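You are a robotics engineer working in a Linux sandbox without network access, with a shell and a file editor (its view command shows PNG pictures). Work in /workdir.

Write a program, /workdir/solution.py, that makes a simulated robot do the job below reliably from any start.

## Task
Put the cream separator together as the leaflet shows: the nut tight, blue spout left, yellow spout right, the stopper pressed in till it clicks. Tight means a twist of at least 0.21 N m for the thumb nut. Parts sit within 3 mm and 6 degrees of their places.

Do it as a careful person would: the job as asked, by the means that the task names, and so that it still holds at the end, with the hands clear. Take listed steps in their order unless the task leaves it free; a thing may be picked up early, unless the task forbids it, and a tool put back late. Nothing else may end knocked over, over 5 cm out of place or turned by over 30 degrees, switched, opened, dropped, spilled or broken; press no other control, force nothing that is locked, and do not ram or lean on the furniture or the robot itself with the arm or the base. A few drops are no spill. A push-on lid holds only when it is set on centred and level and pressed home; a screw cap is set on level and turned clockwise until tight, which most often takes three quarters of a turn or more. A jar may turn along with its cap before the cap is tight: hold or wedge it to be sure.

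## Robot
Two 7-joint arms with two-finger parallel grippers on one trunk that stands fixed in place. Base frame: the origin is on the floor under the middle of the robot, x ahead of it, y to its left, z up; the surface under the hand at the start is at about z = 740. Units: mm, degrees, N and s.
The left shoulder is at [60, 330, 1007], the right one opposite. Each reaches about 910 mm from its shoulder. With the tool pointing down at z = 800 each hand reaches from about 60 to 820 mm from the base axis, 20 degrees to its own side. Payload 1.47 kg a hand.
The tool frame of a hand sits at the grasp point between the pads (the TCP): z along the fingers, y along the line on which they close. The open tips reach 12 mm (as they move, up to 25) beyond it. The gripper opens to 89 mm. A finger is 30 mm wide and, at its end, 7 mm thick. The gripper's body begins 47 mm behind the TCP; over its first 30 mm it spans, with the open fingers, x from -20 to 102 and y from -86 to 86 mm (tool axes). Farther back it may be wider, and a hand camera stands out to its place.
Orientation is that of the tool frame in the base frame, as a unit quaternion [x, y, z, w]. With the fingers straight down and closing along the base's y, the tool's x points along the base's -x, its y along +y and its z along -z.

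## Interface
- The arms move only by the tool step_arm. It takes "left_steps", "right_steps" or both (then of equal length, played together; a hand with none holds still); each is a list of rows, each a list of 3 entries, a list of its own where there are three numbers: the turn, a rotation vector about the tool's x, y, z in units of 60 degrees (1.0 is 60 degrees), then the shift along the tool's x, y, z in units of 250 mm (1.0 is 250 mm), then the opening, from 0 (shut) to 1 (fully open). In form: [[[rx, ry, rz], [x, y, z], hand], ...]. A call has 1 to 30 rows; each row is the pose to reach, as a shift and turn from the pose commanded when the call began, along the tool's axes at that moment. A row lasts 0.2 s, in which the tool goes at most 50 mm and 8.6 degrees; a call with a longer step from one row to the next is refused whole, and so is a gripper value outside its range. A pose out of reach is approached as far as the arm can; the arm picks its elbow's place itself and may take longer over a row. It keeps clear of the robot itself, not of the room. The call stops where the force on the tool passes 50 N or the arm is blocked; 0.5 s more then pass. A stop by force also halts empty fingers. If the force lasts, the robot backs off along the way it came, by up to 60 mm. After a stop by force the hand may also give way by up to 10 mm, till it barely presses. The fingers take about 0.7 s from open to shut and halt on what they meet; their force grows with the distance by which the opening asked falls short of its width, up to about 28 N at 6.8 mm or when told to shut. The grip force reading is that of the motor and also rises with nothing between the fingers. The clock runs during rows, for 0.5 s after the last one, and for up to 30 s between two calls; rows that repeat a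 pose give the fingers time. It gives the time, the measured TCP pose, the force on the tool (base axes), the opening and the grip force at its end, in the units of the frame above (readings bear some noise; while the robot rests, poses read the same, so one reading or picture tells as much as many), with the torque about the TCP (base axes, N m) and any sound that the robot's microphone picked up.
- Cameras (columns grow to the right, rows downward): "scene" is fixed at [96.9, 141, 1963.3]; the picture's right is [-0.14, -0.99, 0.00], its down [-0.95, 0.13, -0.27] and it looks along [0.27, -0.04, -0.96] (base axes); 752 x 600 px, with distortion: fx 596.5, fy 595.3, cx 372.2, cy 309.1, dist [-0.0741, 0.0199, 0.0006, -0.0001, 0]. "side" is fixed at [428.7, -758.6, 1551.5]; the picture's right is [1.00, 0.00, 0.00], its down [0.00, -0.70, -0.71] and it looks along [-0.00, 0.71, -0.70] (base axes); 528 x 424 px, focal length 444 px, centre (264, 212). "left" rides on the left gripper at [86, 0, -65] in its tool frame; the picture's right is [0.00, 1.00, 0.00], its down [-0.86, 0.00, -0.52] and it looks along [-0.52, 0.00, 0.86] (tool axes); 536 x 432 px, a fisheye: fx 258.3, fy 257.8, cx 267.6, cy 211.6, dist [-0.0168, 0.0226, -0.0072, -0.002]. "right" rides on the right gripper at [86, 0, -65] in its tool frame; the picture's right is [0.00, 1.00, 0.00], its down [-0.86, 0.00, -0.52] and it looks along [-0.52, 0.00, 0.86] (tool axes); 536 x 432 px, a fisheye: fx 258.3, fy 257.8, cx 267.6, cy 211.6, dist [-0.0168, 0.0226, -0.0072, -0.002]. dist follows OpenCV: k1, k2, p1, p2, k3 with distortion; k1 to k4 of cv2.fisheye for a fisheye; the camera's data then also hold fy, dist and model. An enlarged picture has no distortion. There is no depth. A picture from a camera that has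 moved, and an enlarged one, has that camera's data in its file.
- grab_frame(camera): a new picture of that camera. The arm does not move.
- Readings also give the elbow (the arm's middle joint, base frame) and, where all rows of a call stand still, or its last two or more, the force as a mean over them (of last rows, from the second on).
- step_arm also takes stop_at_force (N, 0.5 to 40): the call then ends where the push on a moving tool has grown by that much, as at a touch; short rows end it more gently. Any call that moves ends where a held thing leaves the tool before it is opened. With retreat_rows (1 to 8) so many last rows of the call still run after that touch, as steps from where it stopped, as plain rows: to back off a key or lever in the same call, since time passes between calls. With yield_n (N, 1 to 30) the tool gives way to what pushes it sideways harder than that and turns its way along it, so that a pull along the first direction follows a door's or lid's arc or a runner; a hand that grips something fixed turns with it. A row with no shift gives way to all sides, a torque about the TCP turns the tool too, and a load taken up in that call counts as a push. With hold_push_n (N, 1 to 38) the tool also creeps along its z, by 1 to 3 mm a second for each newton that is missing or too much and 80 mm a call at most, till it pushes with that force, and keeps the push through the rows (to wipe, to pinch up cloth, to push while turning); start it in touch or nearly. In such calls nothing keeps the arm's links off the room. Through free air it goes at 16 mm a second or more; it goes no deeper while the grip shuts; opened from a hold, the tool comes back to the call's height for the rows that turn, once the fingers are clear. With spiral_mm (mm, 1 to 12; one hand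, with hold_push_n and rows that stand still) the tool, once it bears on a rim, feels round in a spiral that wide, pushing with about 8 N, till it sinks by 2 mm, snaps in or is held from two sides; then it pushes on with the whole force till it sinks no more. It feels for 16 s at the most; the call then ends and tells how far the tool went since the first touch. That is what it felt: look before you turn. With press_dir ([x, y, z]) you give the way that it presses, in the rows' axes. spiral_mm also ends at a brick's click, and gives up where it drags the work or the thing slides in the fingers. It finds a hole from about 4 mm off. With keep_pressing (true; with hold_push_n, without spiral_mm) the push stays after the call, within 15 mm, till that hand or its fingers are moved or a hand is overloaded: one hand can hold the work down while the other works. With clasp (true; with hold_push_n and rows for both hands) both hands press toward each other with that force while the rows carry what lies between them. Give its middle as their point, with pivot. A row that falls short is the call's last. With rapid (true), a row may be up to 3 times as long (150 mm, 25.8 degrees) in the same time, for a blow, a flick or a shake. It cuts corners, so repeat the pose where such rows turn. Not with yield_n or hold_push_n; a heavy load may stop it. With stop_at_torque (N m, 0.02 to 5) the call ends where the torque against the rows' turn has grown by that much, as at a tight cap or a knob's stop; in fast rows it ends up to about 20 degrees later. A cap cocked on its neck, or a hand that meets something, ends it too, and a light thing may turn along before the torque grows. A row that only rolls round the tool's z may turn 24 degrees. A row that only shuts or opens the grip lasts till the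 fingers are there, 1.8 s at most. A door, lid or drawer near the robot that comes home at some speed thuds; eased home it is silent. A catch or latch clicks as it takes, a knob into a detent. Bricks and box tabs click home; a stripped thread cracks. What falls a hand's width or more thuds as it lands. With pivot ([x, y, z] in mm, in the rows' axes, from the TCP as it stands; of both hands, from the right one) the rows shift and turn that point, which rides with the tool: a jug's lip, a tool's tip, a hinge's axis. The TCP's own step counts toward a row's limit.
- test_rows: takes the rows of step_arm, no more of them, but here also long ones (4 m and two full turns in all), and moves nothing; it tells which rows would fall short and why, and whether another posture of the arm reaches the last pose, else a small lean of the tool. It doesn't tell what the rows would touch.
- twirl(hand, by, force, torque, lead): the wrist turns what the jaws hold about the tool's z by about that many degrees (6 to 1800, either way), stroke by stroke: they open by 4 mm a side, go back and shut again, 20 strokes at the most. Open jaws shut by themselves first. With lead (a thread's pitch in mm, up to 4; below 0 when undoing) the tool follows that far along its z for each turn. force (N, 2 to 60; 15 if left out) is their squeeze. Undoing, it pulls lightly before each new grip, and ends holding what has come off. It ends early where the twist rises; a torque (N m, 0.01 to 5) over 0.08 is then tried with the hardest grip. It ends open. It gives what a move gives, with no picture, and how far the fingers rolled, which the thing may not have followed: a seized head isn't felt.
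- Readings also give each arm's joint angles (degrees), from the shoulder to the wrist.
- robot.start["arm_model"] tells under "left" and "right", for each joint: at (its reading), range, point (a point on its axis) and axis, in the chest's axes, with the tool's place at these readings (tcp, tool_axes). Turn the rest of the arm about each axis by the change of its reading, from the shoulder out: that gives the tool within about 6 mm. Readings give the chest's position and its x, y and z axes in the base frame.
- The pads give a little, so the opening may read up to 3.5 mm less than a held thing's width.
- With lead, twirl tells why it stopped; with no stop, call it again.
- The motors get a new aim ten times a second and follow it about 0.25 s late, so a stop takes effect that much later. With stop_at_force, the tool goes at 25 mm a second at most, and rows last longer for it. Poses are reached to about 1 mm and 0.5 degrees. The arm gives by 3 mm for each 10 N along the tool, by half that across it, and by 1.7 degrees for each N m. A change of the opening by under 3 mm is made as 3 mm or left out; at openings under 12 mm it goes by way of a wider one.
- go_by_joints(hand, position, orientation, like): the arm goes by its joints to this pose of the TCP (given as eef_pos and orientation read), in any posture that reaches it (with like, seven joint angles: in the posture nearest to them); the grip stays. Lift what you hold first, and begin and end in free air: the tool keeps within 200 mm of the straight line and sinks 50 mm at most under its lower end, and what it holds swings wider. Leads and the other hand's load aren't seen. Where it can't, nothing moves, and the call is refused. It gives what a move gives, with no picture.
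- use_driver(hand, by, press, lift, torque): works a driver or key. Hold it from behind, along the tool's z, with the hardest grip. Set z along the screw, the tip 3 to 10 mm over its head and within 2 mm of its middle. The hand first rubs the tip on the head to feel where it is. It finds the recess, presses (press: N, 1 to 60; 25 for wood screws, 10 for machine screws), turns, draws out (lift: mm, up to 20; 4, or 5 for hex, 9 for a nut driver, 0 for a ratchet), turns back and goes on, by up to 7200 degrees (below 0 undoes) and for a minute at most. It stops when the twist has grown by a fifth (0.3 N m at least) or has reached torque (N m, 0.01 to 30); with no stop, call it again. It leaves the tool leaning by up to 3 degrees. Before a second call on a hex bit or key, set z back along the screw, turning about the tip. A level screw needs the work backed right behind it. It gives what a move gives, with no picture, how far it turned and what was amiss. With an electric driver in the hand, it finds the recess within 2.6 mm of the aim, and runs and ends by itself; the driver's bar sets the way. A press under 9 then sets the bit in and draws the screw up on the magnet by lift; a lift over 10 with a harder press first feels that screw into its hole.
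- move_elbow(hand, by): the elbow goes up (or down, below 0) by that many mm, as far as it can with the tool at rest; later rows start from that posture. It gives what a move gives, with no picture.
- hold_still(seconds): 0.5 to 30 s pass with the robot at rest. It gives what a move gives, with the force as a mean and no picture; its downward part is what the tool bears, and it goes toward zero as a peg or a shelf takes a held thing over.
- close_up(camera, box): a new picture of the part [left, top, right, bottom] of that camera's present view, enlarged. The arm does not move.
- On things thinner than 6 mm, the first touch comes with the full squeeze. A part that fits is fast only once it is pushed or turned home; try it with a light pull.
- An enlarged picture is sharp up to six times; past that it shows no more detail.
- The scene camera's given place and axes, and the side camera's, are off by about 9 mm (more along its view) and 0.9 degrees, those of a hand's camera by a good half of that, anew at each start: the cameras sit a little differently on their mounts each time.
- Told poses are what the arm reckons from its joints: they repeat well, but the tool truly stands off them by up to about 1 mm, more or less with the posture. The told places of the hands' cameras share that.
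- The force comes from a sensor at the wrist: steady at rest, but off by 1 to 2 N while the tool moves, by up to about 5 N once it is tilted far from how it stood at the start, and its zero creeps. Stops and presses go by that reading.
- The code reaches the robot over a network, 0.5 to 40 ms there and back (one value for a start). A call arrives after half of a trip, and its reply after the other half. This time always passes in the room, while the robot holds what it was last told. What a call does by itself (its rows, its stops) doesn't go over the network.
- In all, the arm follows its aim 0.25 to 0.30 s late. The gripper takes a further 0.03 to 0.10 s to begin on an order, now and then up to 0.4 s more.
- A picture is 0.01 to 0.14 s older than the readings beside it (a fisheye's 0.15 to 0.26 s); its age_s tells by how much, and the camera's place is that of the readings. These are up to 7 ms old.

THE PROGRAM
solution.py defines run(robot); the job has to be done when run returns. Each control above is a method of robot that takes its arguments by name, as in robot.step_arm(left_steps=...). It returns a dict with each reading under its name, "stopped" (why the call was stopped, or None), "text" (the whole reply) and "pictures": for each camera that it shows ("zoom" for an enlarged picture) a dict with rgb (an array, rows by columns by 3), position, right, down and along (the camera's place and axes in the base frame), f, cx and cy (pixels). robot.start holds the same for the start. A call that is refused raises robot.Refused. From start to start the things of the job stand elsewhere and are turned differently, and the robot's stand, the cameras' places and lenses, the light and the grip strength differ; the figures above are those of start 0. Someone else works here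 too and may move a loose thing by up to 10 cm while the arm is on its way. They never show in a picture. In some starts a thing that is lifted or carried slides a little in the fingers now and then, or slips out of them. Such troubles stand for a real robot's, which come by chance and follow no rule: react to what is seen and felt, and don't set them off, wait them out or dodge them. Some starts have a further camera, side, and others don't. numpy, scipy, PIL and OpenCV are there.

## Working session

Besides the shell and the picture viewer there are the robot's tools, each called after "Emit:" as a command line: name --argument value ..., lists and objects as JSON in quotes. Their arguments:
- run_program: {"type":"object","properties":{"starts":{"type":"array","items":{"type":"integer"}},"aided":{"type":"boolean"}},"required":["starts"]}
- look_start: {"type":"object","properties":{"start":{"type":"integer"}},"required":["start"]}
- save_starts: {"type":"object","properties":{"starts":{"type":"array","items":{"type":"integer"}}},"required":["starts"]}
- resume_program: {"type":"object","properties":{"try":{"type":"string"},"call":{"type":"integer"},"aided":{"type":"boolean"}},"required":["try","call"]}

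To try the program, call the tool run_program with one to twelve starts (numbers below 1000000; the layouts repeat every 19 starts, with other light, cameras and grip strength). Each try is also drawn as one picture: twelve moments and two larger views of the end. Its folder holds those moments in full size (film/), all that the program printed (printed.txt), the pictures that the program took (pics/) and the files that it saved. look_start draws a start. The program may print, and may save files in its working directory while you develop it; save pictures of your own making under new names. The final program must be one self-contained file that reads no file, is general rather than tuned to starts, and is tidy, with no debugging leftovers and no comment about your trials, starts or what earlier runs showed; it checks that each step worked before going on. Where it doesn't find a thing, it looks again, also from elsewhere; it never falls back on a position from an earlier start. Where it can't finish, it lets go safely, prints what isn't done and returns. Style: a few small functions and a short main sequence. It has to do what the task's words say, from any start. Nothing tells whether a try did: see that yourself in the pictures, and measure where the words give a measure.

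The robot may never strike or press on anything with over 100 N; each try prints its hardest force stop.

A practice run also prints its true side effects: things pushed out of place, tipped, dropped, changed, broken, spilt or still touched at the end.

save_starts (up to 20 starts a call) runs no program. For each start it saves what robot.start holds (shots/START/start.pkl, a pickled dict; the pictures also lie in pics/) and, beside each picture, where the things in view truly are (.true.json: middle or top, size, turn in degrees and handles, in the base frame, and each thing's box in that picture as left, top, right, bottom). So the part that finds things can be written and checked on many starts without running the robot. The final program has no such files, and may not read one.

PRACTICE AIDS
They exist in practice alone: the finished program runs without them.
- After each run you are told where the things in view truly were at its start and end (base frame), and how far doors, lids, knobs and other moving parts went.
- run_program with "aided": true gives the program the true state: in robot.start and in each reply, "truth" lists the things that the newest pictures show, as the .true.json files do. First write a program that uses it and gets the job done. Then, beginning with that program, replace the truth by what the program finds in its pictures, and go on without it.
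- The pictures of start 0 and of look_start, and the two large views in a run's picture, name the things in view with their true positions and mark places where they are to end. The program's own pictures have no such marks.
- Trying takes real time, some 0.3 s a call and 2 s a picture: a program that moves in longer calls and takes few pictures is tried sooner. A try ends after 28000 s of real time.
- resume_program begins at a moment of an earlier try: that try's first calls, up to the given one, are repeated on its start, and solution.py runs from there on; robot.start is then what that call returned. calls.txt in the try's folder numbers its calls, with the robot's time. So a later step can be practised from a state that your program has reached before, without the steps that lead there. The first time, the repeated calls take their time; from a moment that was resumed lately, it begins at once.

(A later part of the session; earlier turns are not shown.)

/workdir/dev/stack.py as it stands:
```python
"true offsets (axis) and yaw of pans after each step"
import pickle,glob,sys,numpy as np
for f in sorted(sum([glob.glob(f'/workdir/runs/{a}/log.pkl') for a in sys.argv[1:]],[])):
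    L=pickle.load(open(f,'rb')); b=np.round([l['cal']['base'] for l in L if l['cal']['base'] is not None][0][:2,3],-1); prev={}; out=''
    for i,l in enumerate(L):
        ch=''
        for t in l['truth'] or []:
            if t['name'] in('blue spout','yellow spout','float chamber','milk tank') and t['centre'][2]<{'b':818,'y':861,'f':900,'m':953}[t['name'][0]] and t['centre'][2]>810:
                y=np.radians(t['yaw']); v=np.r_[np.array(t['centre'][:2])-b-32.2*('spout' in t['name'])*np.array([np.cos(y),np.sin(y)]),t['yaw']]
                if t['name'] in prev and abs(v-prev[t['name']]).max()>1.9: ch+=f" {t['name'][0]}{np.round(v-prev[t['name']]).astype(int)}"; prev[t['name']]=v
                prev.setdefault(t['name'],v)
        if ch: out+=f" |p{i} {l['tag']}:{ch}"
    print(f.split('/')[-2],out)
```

Emit:
run_program --starts '[109,110,111,113,114,115,116,117,118,119,120,121]' --aided true

```text
start 109: the program did not end by itself; ended at 765 s after 451 calls; force stops 0; side effects: none; picture: runs/037_start109/film.png
truly, at the start (base frame, mm): bowl foot middle [300.0, 231.0, 755.0], turned -26.0 degrees; rubber ring middle [411.0, 256.0, 744.0], turned -22.0 degrees; steel cone middle [323.0, 116.0, 749.0], turned 128.0 degrees; steel cone middle [563.0, 411.0, 749.0], turned -32.0 degrees; steel cone middle [397.0, 373.0, 749.0], turned -119.0 degrees; brass cone middle [507.0, 170.0, 749.0], turned 124.0 degrees; bowl hood middle [302.0, 454.0, 768.0], turned 68.0 degrees; blue spout middle [311.0, -39.0, 765.0], turned 77.0 degrees; yellow spout middle [576.0, -87.0, 764.0], turned 33.0 degrees; float chamber middle [302.0, -222.0, 761.0], turned 18.0 degrees; milk float middle [475.0, 518.0, 751.0], turned -31.0 degrees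; milk tank middle [486.0, -353.0, 777.0], turned 120.0 degrees; thumb nut middle [507.0, 289.0, 747.0], turned -112.0 degrees; tank stopper middle [627.0, 296.0, 750.0], turned -22.0 degrees; tap block middle [570.0, 310.0, 751.0], turned -90.0 degrees
truly, at the end (base frame, mm): bowl foot middle [430.0, 50.0, 809.0], turned -43.0 degrees; rubber ring middle [430.0, 50.0, 808.0], turned -102.0 degrees; steel cone middle [430.0, 50.0, 824.0], turned 160.0 degrees; steel cone middle [430.0, 50.0, 842.0], turned -74.0 degrees; steel cone middle [430.0, 50.0, 833.0], turned -164.0 degrees; brass cone middle [430.0, 50.0, 851.0], turned 12.0 degrees; bowl hood middle [430.0, 50.0, 840.0], turned 31.0 degrees; blue spout middle [430.0, 83.0, 816.0], turned 89.0 degrees; yellow spout middle [431.0, 18.0, 859.0], turned -90.0 degrees; float chamber middle [302.0, -222.0, 761.0], turned 18.0 degrees; milk float middle [475.0, 518.0, 751.0], turned -31.0 degrees; milk tank middle [486.0, -353.0, 777.0], turned 120.0 degrees; thumb nut middle [430.0, 50.0, 876.0], turned -69.0 degrees; tank stopper middle [627.0, 296.0, 750.0], turned -22.0 degrees; tap block middle [570.0, 310.0, 751.0], turned -90.0 degrees

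start 110: the program ran to its end; ended at 1025 s after 622 calls; force stops 0; side effects: none; picture: runs/037_start110/film.png
truly, at the start (base frame, mm): bowl foot middle [280.0, 7.0, 755.0], turned -129.0 degrees; rubber ring middle [325.0, -158.0, 744.0], turned -58.0 degrees; steel cone middle [385.0, 34.0, 749.0], turned 66.0 degrees; steel cone middle [378.0, 368.0, 749.0], turned 9.0 degrees; steel cone middle [289.0, 193.0, 749.0], turned 55.0 degrees; brass cone middle [634.0, -75.0, 749.0], turned -85.0 degrees; bowl hood middle [371.0, 182.0, 768.0], turned 96.0 degrees; blue spout middle [306.0, -317.0, 765.0], turned -93.0 degrees; yellow spout middle [574.0, -226.0, 764.0], turned -169.0 degrees; float chamber middle [397.0, -556.0, 761.0], turned -73.0 degrees; milk float middle [496.0, 329.0, 751.0], turned -39.0 degrees; milk tank middle [666.0, -500.0, 777.0], turned -91.0 degrees; thumb nut middle [439.0, 197.0, 747.0], turned 110.0 degrees; tank stopper middle [584.0, 31.0, 750.0], turned 43.0 degrees; tap block middle [570.0, 160.0, 751.0], turned -90.0 degrees; separator leaflet middle [806.0, 213.0, 873.0], turned -90.0 degrees
truly, at the end (base frame, mm): bowl foot middle [430.0, -100.0, 809.0], turned -159.0 degrees; rubber ring middle [431.0, -100.0, 808.0], turned -172.0 degrees; steel cone middle [430.0, -100.0, 833.0], turned 50.0 degrees; steel cone middle [430.0, -100.0, 842.0], turned -52.0 degrees; steel cone middle [430.0, -100.0, 824.0], turned 22.0 degrees; brass cone middle [430.0, -100.0, 851.0], turned -84.0 degrees; bowl hood middle [430.0, -100.0, 840.0], turned 81.0 degrees; blue spout middle [430.0, -68.0, 816.0], turned 89.0 degrees; yellow spout middle [431.0, -132.0, 859.0], turned -89.0 degrees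; float chamber middle [430.0, -100.0, 898.0], turned 2.0 degrees; milk float middle [430.0, -100.0, 900.0], turned -85.0 degrees; milk tank middle [430.0, -100.0, 951.0], turned -60.0 degrees; thumb nut middle [430.0, -100.0, 875.0], turned 72.0 degrees; tank stopper middle [430.0, -100.0, 968.0], turned 41.0 degrees
arator is put together. | base [430 -100] elbow 451 1179 real 1700

start 111: the program ran to its end; ended at 2838 s after 1439 calls; force stops 0; side effects: none; picture: runs/037_start111/film.png
truly, at the start (base frame, mm): bowl foot middle [278.0, 387.0, 755.0], turned 127.0 degrees; rubber ring middle [296.0, 221.0, 744.0], turned -92.0 degrees; steel cone middle [628.0, 159.0, 749.0], turned -104.0 degrees; steel cone middle [588.0, 430.0, 749.0], turned 56.0 degrees; steel cone middle [383.0, 339.0, 749.0], turned 15.0 degrees; brass cone middle [477.0, 297.0, 749.0], turned 52.0 degrees; bowl hood middle [412.0, 186.0, 768.0], turned -25.0 degrees; blue spout middle [343.0, -179.0, 765.0], turned -177.0 degrees; yellow spout middle [592.0, -143.0, 764.0], turned 75.0 degrees; float chamber middle [316.0, -376.0, 761.0], turned -55.0 degrees; milk float middle [339.0, 505.0, 751.0], turned 126.0 degrees; milk tank middle [510.0, -399.0, 777.0], turned 137.0 degrees; thumb nut middle [539.0, 156.0, 747.0], turned -172.0 degrees; tank stopper middle [642.0, 295.0, 750.0], turned -43.0 degrees; tap block middle [570.0, 310.0, 751.0], turned -90.0 degrees
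truly, at the end (base frame, mm): bowl foot middle [430.0, 50.0, 809.0], turned 77.0 degrees; rubber ring middle [430.0, 50.0, 808.0], turned -147.0 degrees; steel cone middle [430.0, 50.0, 833.0], turned -88.0 degrees; steel cone middle [430.0, 50.0, 843.0], turned 12.0 degrees; steel cone middle [430.0, 50.0, 824.0], turned 0.0 degrees; brass cone middle [430.0, 50.0, 852.0], turned 22.0 degrees; bowl hood middle [364.0, 460.0, 767.0], turned -155.0 degrees; blue spout middle [343.0, -179.0, 765.0], turned -177.0 degrees; yellow spout middle [592.0, -143.0, 764.0], turned 75.0 degrees; float chamber middle [316.0, -376.0, 761.0], turned -55.0 degrees; milk float middle [339.0, 505.0, 751.0], turned 126.0 degrees; milk tank middle [510.0, -399.0, 777.0], turned 137.0 degrees; thumb nut middle [540.0, 156.0, 747.0], turned -173.0 degrees; tank stopper middle [642.0, 295.0, 750.0], turned -43.0 degrees; tap block middle [570.0, 310.0, 751.0], turned -90.0 degrees
(bowl hood): it slipped out of the fin | (bowl hood): it does not stand up | (bowl hood): it does not stand up | (bowl hood): it does not stand up | (bowl hood): no hand can get there | (bowl hood): no hand can get there | (bowl hood): no hand can get there | (bowl hood): no hand can get there | e: put_on (bowl hood), put_on (thumb n | base [430 50] elbow 528 1173 real 6314

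start 113: the program ran to its end; ended at 970 s after 577 calls; force stops 0; side effects: none; picture: runs/037_start113/film.png
truly, at the start (base frame, mm): bowl foot middle [428.0, 88.0, 755.0], turned 156.0 degrees; rubber ring middle [403.0, 223.0, 744.0], turned 47.0 degrees; steel cone middle [711.0, 67.0, 749.0], turned -163.0 degrees; steel cone middle [695.0, 397.0, 749.0], turned 13.0 degrees; steel cone middle [451.0, 444.0, 749.0], turned 50.0 degrees; brass cone middle [517.0, 361.0, 749.0], turned 178.0 degrees; bowl hood middle [552.0, 475.0, 768.0], turned -115.0 degrees; blue spout middle [429.0, -239.0, 765.0], turned -94.0 degrees; yellow spout middle [715.0, -217.0, 764.0], turned 71.0 degrees; float chamber middle [412.0, -422.0, 761.0], turned -100.0 degrees; milk float middle [514.0, 222.0, 751.0], turned -48.0 degrees; milk tank middle [594.0, -455.0, 777.0], turned -147.0 degrees; thumb nut middle [555.0, 145.0, 747.0], turned 85.0 degrees; tank stopper middle [717.0, 178.0, 750.0], turned 79.0 degrees
truly, at the end (base frame, mm): bowl foot middle [530.0, 0.0, 809.0], turned -175.0 degrees; rubber ring middle [530.0, 0.0, 808.0], turned -29.0 degrees; steel cone middle [530.0, 0.0, 833.0], turned 152.0 degrees; steel cone middle [530.0, 0.0, 824.0], turned 31.0 degrees; steel cone middle [530.0, 0.0, 842.0], turned 4.0 degrees; brass cone middle [530.0, 0.0, 851.0], turned 151.0 degrees; bowl hood middle [530.0, 0.0, 840.0], turned -156.0 degrees; blue spout middle [530.0, 32.0, 816.0], turned 90.0 degrees; yellow spout middle [532.0, -31.0, 859.0], turned -85.0 degrees; float chamber middle [530.0, 0.0, 898.0], turned -48.0 degrees; milk float middle [530.0, -1.0, 900.0], turned -73.0 degrees; milk tank middle [530.0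, -1.0, 951.0], turned -101.0 degrees; thumb nut middle [530.0, 0.0, 876.0], turned 159.0 degrees; tank stopper middle [530.0, -1.0, 968.0], turned -153.0 degrees
arator is put together. | base [530 -0] elbow 496 1124 real 1608

start 114: the program ran to its end; ended at 1063 s after 657 calls; force stops 0; side effects: none; picture: runs/037_start114/film.png
truly, at the start (base frame, mm): bowl foot middle [315.0, 180.0, 755.0], turned -111.0 degrees; rubber ring middle [369.0, 333.0, 744.0], turned 68.0 degrees; steel cone middle [432.0, 590.0, 749.0], turned -4.0 degrees; steel cone middle [719.0, 162.0, 749.0], turned -12.0 degrees; steel cone middle [404.0, 440.0, 749.0], turned 84.0 degrees; brass cone middle [468.0, 362.0, 749.0], turned 35.0 degrees; bowl hood middle [256.0, 294.0, 768.0], turned 64.0 degrees; blue spout middle [334.0, -36.0, 765.0], turned 105.0 degrees; yellow spout middle [488.0, -131.0, 764.0], turned -90.0 degrees; float chamber middle [405.0, -345.0, 761.0], turned 105.0 degrees; milk float middle [272.0, 439.0, 751.0], turned 55.0 degrees; milk tank middle [651.0, -259.0, 777.0], turned 70.0 degrees; thumb nut middle [420.0, 211.0, 747.0], turned 137.0 degrees; tank stopper middle [684.0, 109.0, 750.0], turned -57.0 degrees; tap block middle [570.0, 360.0, 751.0], turned -90.0 degrees
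truly, at the end (base frame, mm): bowl foot middle [430.0, 100.0, 809.0], turned -83.0 degrees; rubber ring middle [430.0, 101.0, 808.0], turned -46.0 degrees; steel cone middle [430.0, 99.0, 833.0], turned -67.0 degrees; steel cone middle [430.0, 99.0, 842.0], turned -69.0 degrees; steel cone middle [430.0, 100.0, 824.0], turned 53.0 degrees; brass cone middle [430.0, 99.0, 851.0], turned 6.0 degrees; bowl hood middle [430.0, 99.0, 840.0], turned 49.0 degrees; blue spout middle [430.0, 132.0, 816.0], turned 89.0 degrees; yellow spout middle [430.0, 68.0, 859.0], turned -91.0 degrees; float chamber middle [431.0, 101.0, 898.0], turned 150.0 degrees; milk float middle [430.0, 99.0, 900.0], turned 25.0 degrees; milk tank middle [430.0, 101.0, 951.0], turned 115.0 degrees; thumb nut middle [430.0, 100.0, 876.0], turned 133.0 degrees; tank stopper middle [430.0, 101.0, 968.0], turned 23.0 degrees; tap block middle [570.0, 360.0, 751.0], turned -90.0 degrees
(milk float): it does not sit in its p | arator is put together. | base [430 100] elbow 532 1130 real 1728

start 115: the program ran to its end; ended at 1040 s after 681 calls; force stops 0; side effects: none; picture: runs/037_start115/film.png
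truly, at the start (base frame, mm): bowl foot middle [374.0, 311.0, 755.0], turned 102.0 degrees; rubber ring middle [498.0, 230.0, 744.0], turned -177.0 degrees; steel cone middle [568.0, 379.0, 749.0], turned 108.0 degrees; steel cone middle [497.0, 397.0, 749.0], turned 5.0 degrees; steel cone middle [722.0, 92.0, 749.0], turned -154.0 degrees; brass cone middle [528.0, 502.0, 749.0], turned 13.0 degrees; bowl hood middle [517.0, 144.0, 768.0], turned 146.0 degrees; blue spout middle [406.0, -21.0, 765.0], turned 67.0 degrees; yellow spout middle [674.0, -180.0, 764.0], turned -35.0 degrees; float chamber middle [436.0, -478.0, 761.0], turned 148.0 degrees; milk float middle [727.0, 321.0, 751.0], turned -98.0 degrees; milk tank middle [622.0, -450.0, 777.0], turned 83.0 degrees; thumb nut middle [654.0, 141.0, 747.0], turned 55.0 degrees; tank stopper middle [734.0, 254.0, 750.0], turned 160.0 degrees; tap block middle [675.0, 237.0, 751.0], turned -100.0 degrees
truly, at the end (base frame, mm): bowl foot middle [530.0, 0.0, 809.0], turned 75.0 degrees; rubber ring middle [529.0, 0.0, 808.0], turned -155.0 degrees; steel cone middle [530.0, 0.0, 824.0], turned 92.0 degrees; steel cone middle [530.0, 0.0, 842.0], turned -35.0 degrees; steel cone middle [530.0, 0.0, 833.0], turned 177.0 degrees; brass cone middle [530.0, 0.0, 851.0], turned -34.0 degrees; bowl hood middle [531.0, 0.0, 840.0], turned 159.0 degrees; blue spout middle [530.0, 32.0, 816.0], turned 90.0 degrees; yellow spout middle [531.0, -32.0, 859.0], turned -89.0 degrees; float chamber middle [530.0, 0.0, 898.0], turned -146.0 degrees; milk float middle [531.0, 1.0, 900.0], turned -143.0 degrees; milk tank middle [530.0, 1.0, 951.0], turned 128.0 degrees; thumb nut middle [530.0, 0.0, 876.0], turned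 117.0 degrees; tank stopper middle [530.0, 1.0, 968.0], turned -153.0 degrees
(bowl foot): it slipped out of the fin | (steel cone): it slipped out of the fi | (float chamber): it slipped out of the | arator is put together. | base [530 0] elbow 435 1131 real 1740

start 116: the program ran to its end; ended at 1079 s after 639 calls; force stops 0; side effects: none; picture: runs/037_start116/film.png
truly, at the start (base frame, mm): bowl foot middle [323.0, -156.0, 755.0], turned 61.0 degrees; rubber ring middle [363.0, -44.0, 744.0], turned -146.0 degrees; steel cone middle [353.0, 120.0, 749.0], turned -47.0 degrees; steel cone middle [379.0, 252.0, 749.0], turned 75.0 degrees; steel cone middle [469.0, 18.0, 749.0], turned -43.0 degrees; brass cone middle [510.0, 125.0, 749.0], turned -126.0 degrees; bowl hood middle [343.0, 350.0, 768.0], turned -161.0 degrees; blue spout middle [333.0, -322.0, 765.0], turned -91.0 degrees; yellow spout middle [675.0, -225.0, 764.0], turned -86.0 degrees; float chamber middle [385.0, -502.0, 761.0], turned -69.0 degrees; milk float middle [657.0, 48.0, 751.0], turned 136.0 degrees; milk tank middle [622.0, -566.0, 777.0], turned 163.0 degrees; thumb nut middle [541.0, 17.0, 747.0], turned -43.0 degrees; tank stopper middle [741.0, -15.0, 750.0], turned -83.0 degrees
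truly, at the end (base frame, mm): bowl foot middle [479.0, -100.0, 809.0], turned 77.0 degrees; rubber ring middle [480.0, -100.0, 808.0], turned 83.0 degrees; steel cone middle [480.0, -100.0, 833.0], turned -62.0 degrees; steel cone middle [480.0, -100.0, 824.0], turned 46.0 degrees; steel cone middle [480.0, -101.0, 842.0], turned -103.0 degrees; brass cone middle [480.0, -101.0, 851.0], turned -139.0 degrees; bowl hood middle [481.0, -101.0, 840.0], turned 95.0 degrees; blue spout middle [481.0, -69.0, 816.0], turned 89.0 degrees; yellow spout middle [480.0, -132.0, 859.0], turned -90.0 degrees; float chamber middle [480.0, -100.0, 898.0], turned -24.0 degrees; milk float middle [480.0, -100.0, 900.0], turned 121.0 degrees; milk tank middle [480.0, -101.0, 951.0], turned -151.0 degrees; thumb nut middle [480.0, -100.0, 876.0], turned 5.0 degrees; tank stopper middle [480.0, -101.0, 968.0], turned -142.0 degrees
(yellow spout): it is no longer where  | arator is put together. | base [482 -99] elbow 575 1091 real 1758

start 117: the program ran to its end; ended at 963 s after 596 calls; force stops 0; side effects: none; picture: runs/037_start117/film.png
truly, at the start (base frame, mm): bowl foot middle [330.0, 13.0, 755.0], turned 147.0 degrees; rubber ring middle [673.0, 299.0, 744.0], turned 38.0 degrees; steel cone middle [330.0, 127.0, 749.0], turned 48.0 degrees; steel cone middle [507.0, 384.0, 749.0], turned 8.0 degrees; steel cone middle [406.0, 232.0, 749.0], turned -29.0 degrees; brass cone middle [739.0, -29.0, 749.0], turned 173.0 degrees; bowl hood middle [413.0, 144.0, 768.0], turned 11.0 degrees; blue spout middle [348.0, -257.0, 765.0], turned -97.0 degrees; yellow spout middle [513.0, -235.0, 764.0], turned -109.0 degrees; float chamber middle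 [423.0, -493.0, 761.0], turned 130.0 degrees; milk float middle [411.0, 392.0, 751.0], turned 115.0 degrees; milk tank middle [718.0, -415.0, 777.0], turned -51.0 degrees; thumb nut middle [511.0, 178.0, 747.0], turned -174.0 degrees; tank stopper middle [603.0, 113.0, 750.0], turned 135.0 degrees
truly, at the end (base frame, mm): bowl foot middle [480.0, -51.0, 809.0], turned 131.0 degrees; rubber ring middle [481.0, -51.0, 808.0], turned -101.0 degrees; steel cone middle [480.0, -50.0, 824.0], turned 31.0 degrees; steel cone middle [480.0, -50.0, 842.0], turned -22.0 degrees; steel cone middle [480.0, -50.0, 833.0], turned -46.0 degrees; brass cone middle [480.0, -50.0, 851.0], turned -142.0 degrees; bowl hood middle [479.0, -50.0, 840.0], turned -4.0 degrees; blue spout middle [482.0, -18.0, 816.0], turned 90.0 degrees; yellow spout middle [481.0, -82.0, 859.0], turned -91.0 degrees; float chamber middle [481.0, -50.0, 898.0], turned -171.0 degrees; milk float middle [480.0, -50.0, 900.0], turned 55.0 degrees; milk tank middle [481.0, -49.0, 951.0], turned -50.0 degrees; thumb nut middle [480.0, -50.0, 876.0], turned -100.0 degrees; tank stopper middle [481.0, -49.0, 968.0], turned 42.0 degrees
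arator is put together. | base [480 -49] elbow 405 1139 real 1661

start 118: the program ran to its end; ended at 1010 s after 612 calls; force stops 0; side effects: none; picture: runs/037_start118/film.png
truly, at the start (base frame, mm): bowl foot middle [324.0, 217.0, 755.0], turned 19.0 degrees; rubber ring middle [409.0, 416.0, 744.0], turned 74.0 degrees; steel cone middle [570.0, 343.0, 749.0], turned 54.0 degrees; steel cone middle [545.0, 221.0, 749.0], turned -97.0 degrees; steel cone middle [451.0, 149.0, 749.0], turned 95.0 degrees; brass cone middle [320.0, -150.0, 749.0], turned 8.0 degrees; bowl hood middle [432.0, 64.0, 768.0], turned -153.0 degrees; blue spout middle [368.0, -297.0, 765.0], turned -93.0 degrees; yellow spout middle [526.0, -236.0, 764.0], turned 107.0 degrees; float chamber middle [443.0, -553.0, 761.0], turned -4.0 degrees; milk float middle [659.0, -3.0, 751.0], turned -158.0 degrees; milk tank middle [758.0, -425.0, 777.0], turned 15.0 degrees; thumb nut middle [540.0, 57.0, 747.0], turned 53.0 degrees; tank stopper middle [668.0, 101.0, 750.0], turned 70.0 degrees; tap block middle [620.0, 210.0, 751.0], turned -90.0 degrees
truly, at the end (base frame, mm): bowl foot middle [480.0, -50.0, 809.0], turned -12.0 degrees; rubber ring middle [479.0, -50.0, 808.0], turned -40.0 degrees; steel cone middle [480.0, -50.0, 833.0], turned 23.0 degrees; steel cone middle [480.0, -50.0, 842.0], turned -114.0 degrees; steel cone middle [480.0, -50.0, 824.0], turned 63.0 degrees; brass cone middle [480.0, -50.0, 851.0], turned 19.0 degrees; bowl hood middle [481.0, -50.0, 841.0], turned 141.0 degrees; blue spout middle [480.0, -18.0, 816.0], turned 91.0 degrees; yellow spout middle [481.0, -82.0, 859.0], turned -89.0 degrees; float chamber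 middle [480.0, -50.0, 898.0], turned 55.0 degrees; milk float middle [480.0, -50.0, 900.0], turned -143.0 degrees; milk tank middle [481.0, -51.0, 951.0], turned -16.0 degrees; thumb nut middle [480.0, -50.0, 876.0], turned -178.0 degrees; tank stopper middle [481.0, -51.0, 968.0], turned 45.0 degrees
(yellow spout): it is no longer where  | arator is put together. | base [480 -50] elbow 467 1171 real 1647

start 119: the program ran to its end; ended at 941 s after 585 calls; force stops 0; side effects: none; picture: runs/037_start119/film.png
truly, at the start (base frame, mm): bowl foot middle [331.0, 64.0, 755.0], turned -20.0 degrees; rubber ring middle [345.0, 197.0, 744.0], turned -39.0 degrees; steel cone middle [443.0, 89.0, 749.0], turned -79.0 degrees; steel cone middle [388.0, 363.0, 749.0], turned 17.0 degrees; steel cone middle [654.0, 311.0, 749.0], turned -110.0 degrees; brass cone middle [533.0, 109.0, 749.0], turned -3.0 degrees; bowl hood middle [456.0, 216.0, 768.0], turned -7.0 degrees; blue spout middle [371.0, -175.0, 765.0], turned 117.0 degrees; yellow spout middle [580.0, -251.0, 764.0], turned 12.0 degrees; float chamber middle [393.0, -392.0, 761.0], turned 8.0 degrees; milk float middle [546.0, 273.0, 751.0], turned -17.0 degrees; milk tank middle [597.0, -514.0, 777.0], turned 76.0 degrees; thumb nut middle [396.0, -17.0, 747.0], turned 86.0 degrees; tank stopper middle [617.0, 82.0, 750.0], turned -147.0 degrees; tap block middle [620.0, 210.0, 751.0], turned -90.0 degrees
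truly, at the end (base frame, mm): bowl foot middle [480.0, -50.0, 809.0], turned -49.0 degrees; rubber ring middle [480.0, -50.0, 808.0], turned -124.0 degrees; steel cone middle [480.0, -50.0, 824.0], turned -92.0 degrees; steel cone middle [480.0, -51.0, 833.0], turned -31.0 degrees; steel cone middle [480.0, -50.0, 842.0], turned -145.0 degrees; brass cone middle [480.0, -50.0, 851.0], turned -25.0 degrees; bowl hood middle [481.0, -50.0, 840.0], turned -43.0 degrees; blue spout middle [480.0, -18.0, 816.0], turned 90.0 degrees; yellow spout middle [482.0, -82.0, 859.0], turned -88.0 degrees; float chamber middle [480.0, -50.0, 898.0], turned 38.0 degrees; milk float middle [480.0, -51.0, 900.0], turned -63.0 degrees; milk tank middle [480.0, -49.0, 951.0], turned 135.0 degrees; thumb nut middle [480.0, -50.0, 876.0], turned 3.0 degrees; tank stopper middle [480.0, -49.0, 968.0], turned -138.0 degrees
arator is put together. | base [480 -50] elbow 416 1200 real 1599

start 120: the program ran to its end; ended at 1051 s after 663 calls; force stops 0; side effects: none; picture: runs/037_start120/film.png
truly, at the start (base frame, mm): bowl foot middle [525.0, 201.0, 755.0], turned -36.0 degrees; rubber ring middle [256.0, 435.0, 744.0], turned -52.0 degrees; steel cone middle [603.0, 80.0, 749.0], turned 43.0 degrees; steel cone middle [274.0, 44.0, 749.0], turned 75.0 degrees; steel cone middle [336.0, 284.0, 749.0], turned -167.0 degrees; brass cone middle [632.0, 362.0, 749.0], turned 108.0 degrees; bowl hood middle [489.0, 448.0, 768.0], turned -162.0 degrees; blue spout middle [324.0, -148.0, 765.0], turned -84.0 degrees; yellow spout middle [524.0, -115.0, 764.0], turned -67.0 degrees; float chamber middle [303.0, -364.0, 761.0], turned -166.0 degrees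; milk float middle [337.0, 441.0, 751.0], turned 7.0 degrees; milk tank middle [534.0, -416.0, 777.0], turned 82.0 degrees; thumb nut middle [445.0, 214.0, 747.0], turned -76.0 degrees; tank stopper middle [634.0, 139.0, 750.0], turned -120.0 degrees; tap block middle [624.0, 210.0, 751.0], turned -91.0 degrees
truly, at the end (base frame, mm): bowl foot middle [430.0, 50.0, 809.0], turned -51.0 degrees; rubber ring middle [431.0, 50.0, 808.0], turned 174.0 degrees; steel cone middle [430.0, 50.0, 824.0], turned 29.0 degrees; steel cone middle [430.0, 50.0, 833.0], turned 75.0 degrees; steel cone middle [430.0, 50.0, 842.0], turned 164.0 degrees; brass cone middle [430.0, 50.0, 851.0], turned 76.0 degrees; bowl hood middle [429.0, 50.0, 840.0], turned 151.0 degrees; blue spout middle [430.0, 81.0, 816.0], turned 90.0 degrees; yellow spout middle [430.0, 19.0, 859.0], turned -90.0 degrees; float chamber middle [430.0, 51.0, 898.0], turned -151.0 degrees; milk float middle [429.0, 50.0, 900.0], turned -24.0 degrees; milk tank middle [431.0, 51.0, 951.0], turned 142.0 degrees; thumb nut middle [430.0, 50.0, 876.0], turned -6.0 degrees; tank stopper middle [431.0, 51.0, 968.0], turned 37.0 degrees
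(rubber ring): the fingers met somethi | (thumb nut): it slipped out of the fin | (yellow spout): it slipped out of the  | arator is put together. | base [429 50] elbow 458 1182 real 1754

start 121: the program ran to its end; ended at 1292 s after 760 calls; force stops 0; side effects: sr hood on the floor; picture: runs/037_start121/film.png
truly, at the start (base frame, mm): bowl foot middle [444.0, 229.0, 755.0], turned -153.0 degrees; rubber ring middle [330.0, -83.0, 744.0], turned -37.0 degrees; steel cone middle [749.0, -58.0, 749.0], turned 179.0 degrees; steel cone middle [353.0, 120.0, 749.0], turned -68.0 degrees; steel cone middle [348.0, 375.0, 749.0], turned -94.0 degrees; brass cone middle [335.0, 12.0, 749.0], turned 54.0 degrees; bowl hood middle [339.0, 271.0, 768.0], turned 94.0 degrees; blue spout middle [356.0, -263.0, 765.0], turned -83.0 degrees; yellow spout middle [664.0, -206.0, 764.0], turned -18.0 degrees; float chamber middle [409.0, -528.0, 761.0], turned -140.0 degrees; milk float middle [502.0, 409.0, 751.0], turned -179.0 degrees; milk tank middle [623.0, -503.0, 777.0], turned -44.0 degrees; thumb nut middle [587.0, 107.0, 747.0], turned -73.0 degrees; tank stopper middle [673.0, 130.0, 750.0], turned -180.0 degrees
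truly, at the end (base frame, mm): bowl foot middle [480.0, -50.0, 809.0], turned 179.0 degrees; rubber ring middle [480.0, -50.0, 808.0], turned 63.0 degrees; steel cone middle [480.0, -50.0, 843.0], turned -136.0 degrees; steel cone middle [480.0, -50.0, 824.0], turned -84.0 degrees; steel cone middle [480.0, -50.0, 833.0], turned -152.0 degrees; brass cone middle [480.0, -50.0, 852.0], turned 40.0 degrees; bowl hood middle [287.0, 475.0, 27.0], turned 21.0 degrees; blue spout middle [356.0, -263.0, 765.0], turned -83.0 degrees; yellow spout middle [664.0, -206.0, 764.0], turned -18.0 degrees; float chamber middle [409.0, -528.0, 761.0], turned -140.0 degrees; milk float middle [502.0, 409.0, 751.0], turned -179.0 degrees; milk tank middle [623.0, -503.0, 777.0], turned -44.0 degrees; thumb nut middle [587.0, 107.0, 747.0], turned -73.0 degrees; tank stopper middle [673.0, 130.0, 750.0], turned -180.0 degrees
(rubber ring): it slipped out of the f | (bowl hood): it slipped out of the fin | (bowl hood): it slipped out of the fin | (bowl hood): it is nowhere to be seen | (bowl hood): it is nowhere to be seen | (bowl hood): it is nowhere to be seen | (bowl hood): it is nowhere to be seen | (bowl hood): it is nowhere to be seen | (bowl hood): it is nowhere to be seen | e: put_on (bowl hood), put_on (thumb n | base [480 -49] elbow 628 972 real 2954
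```

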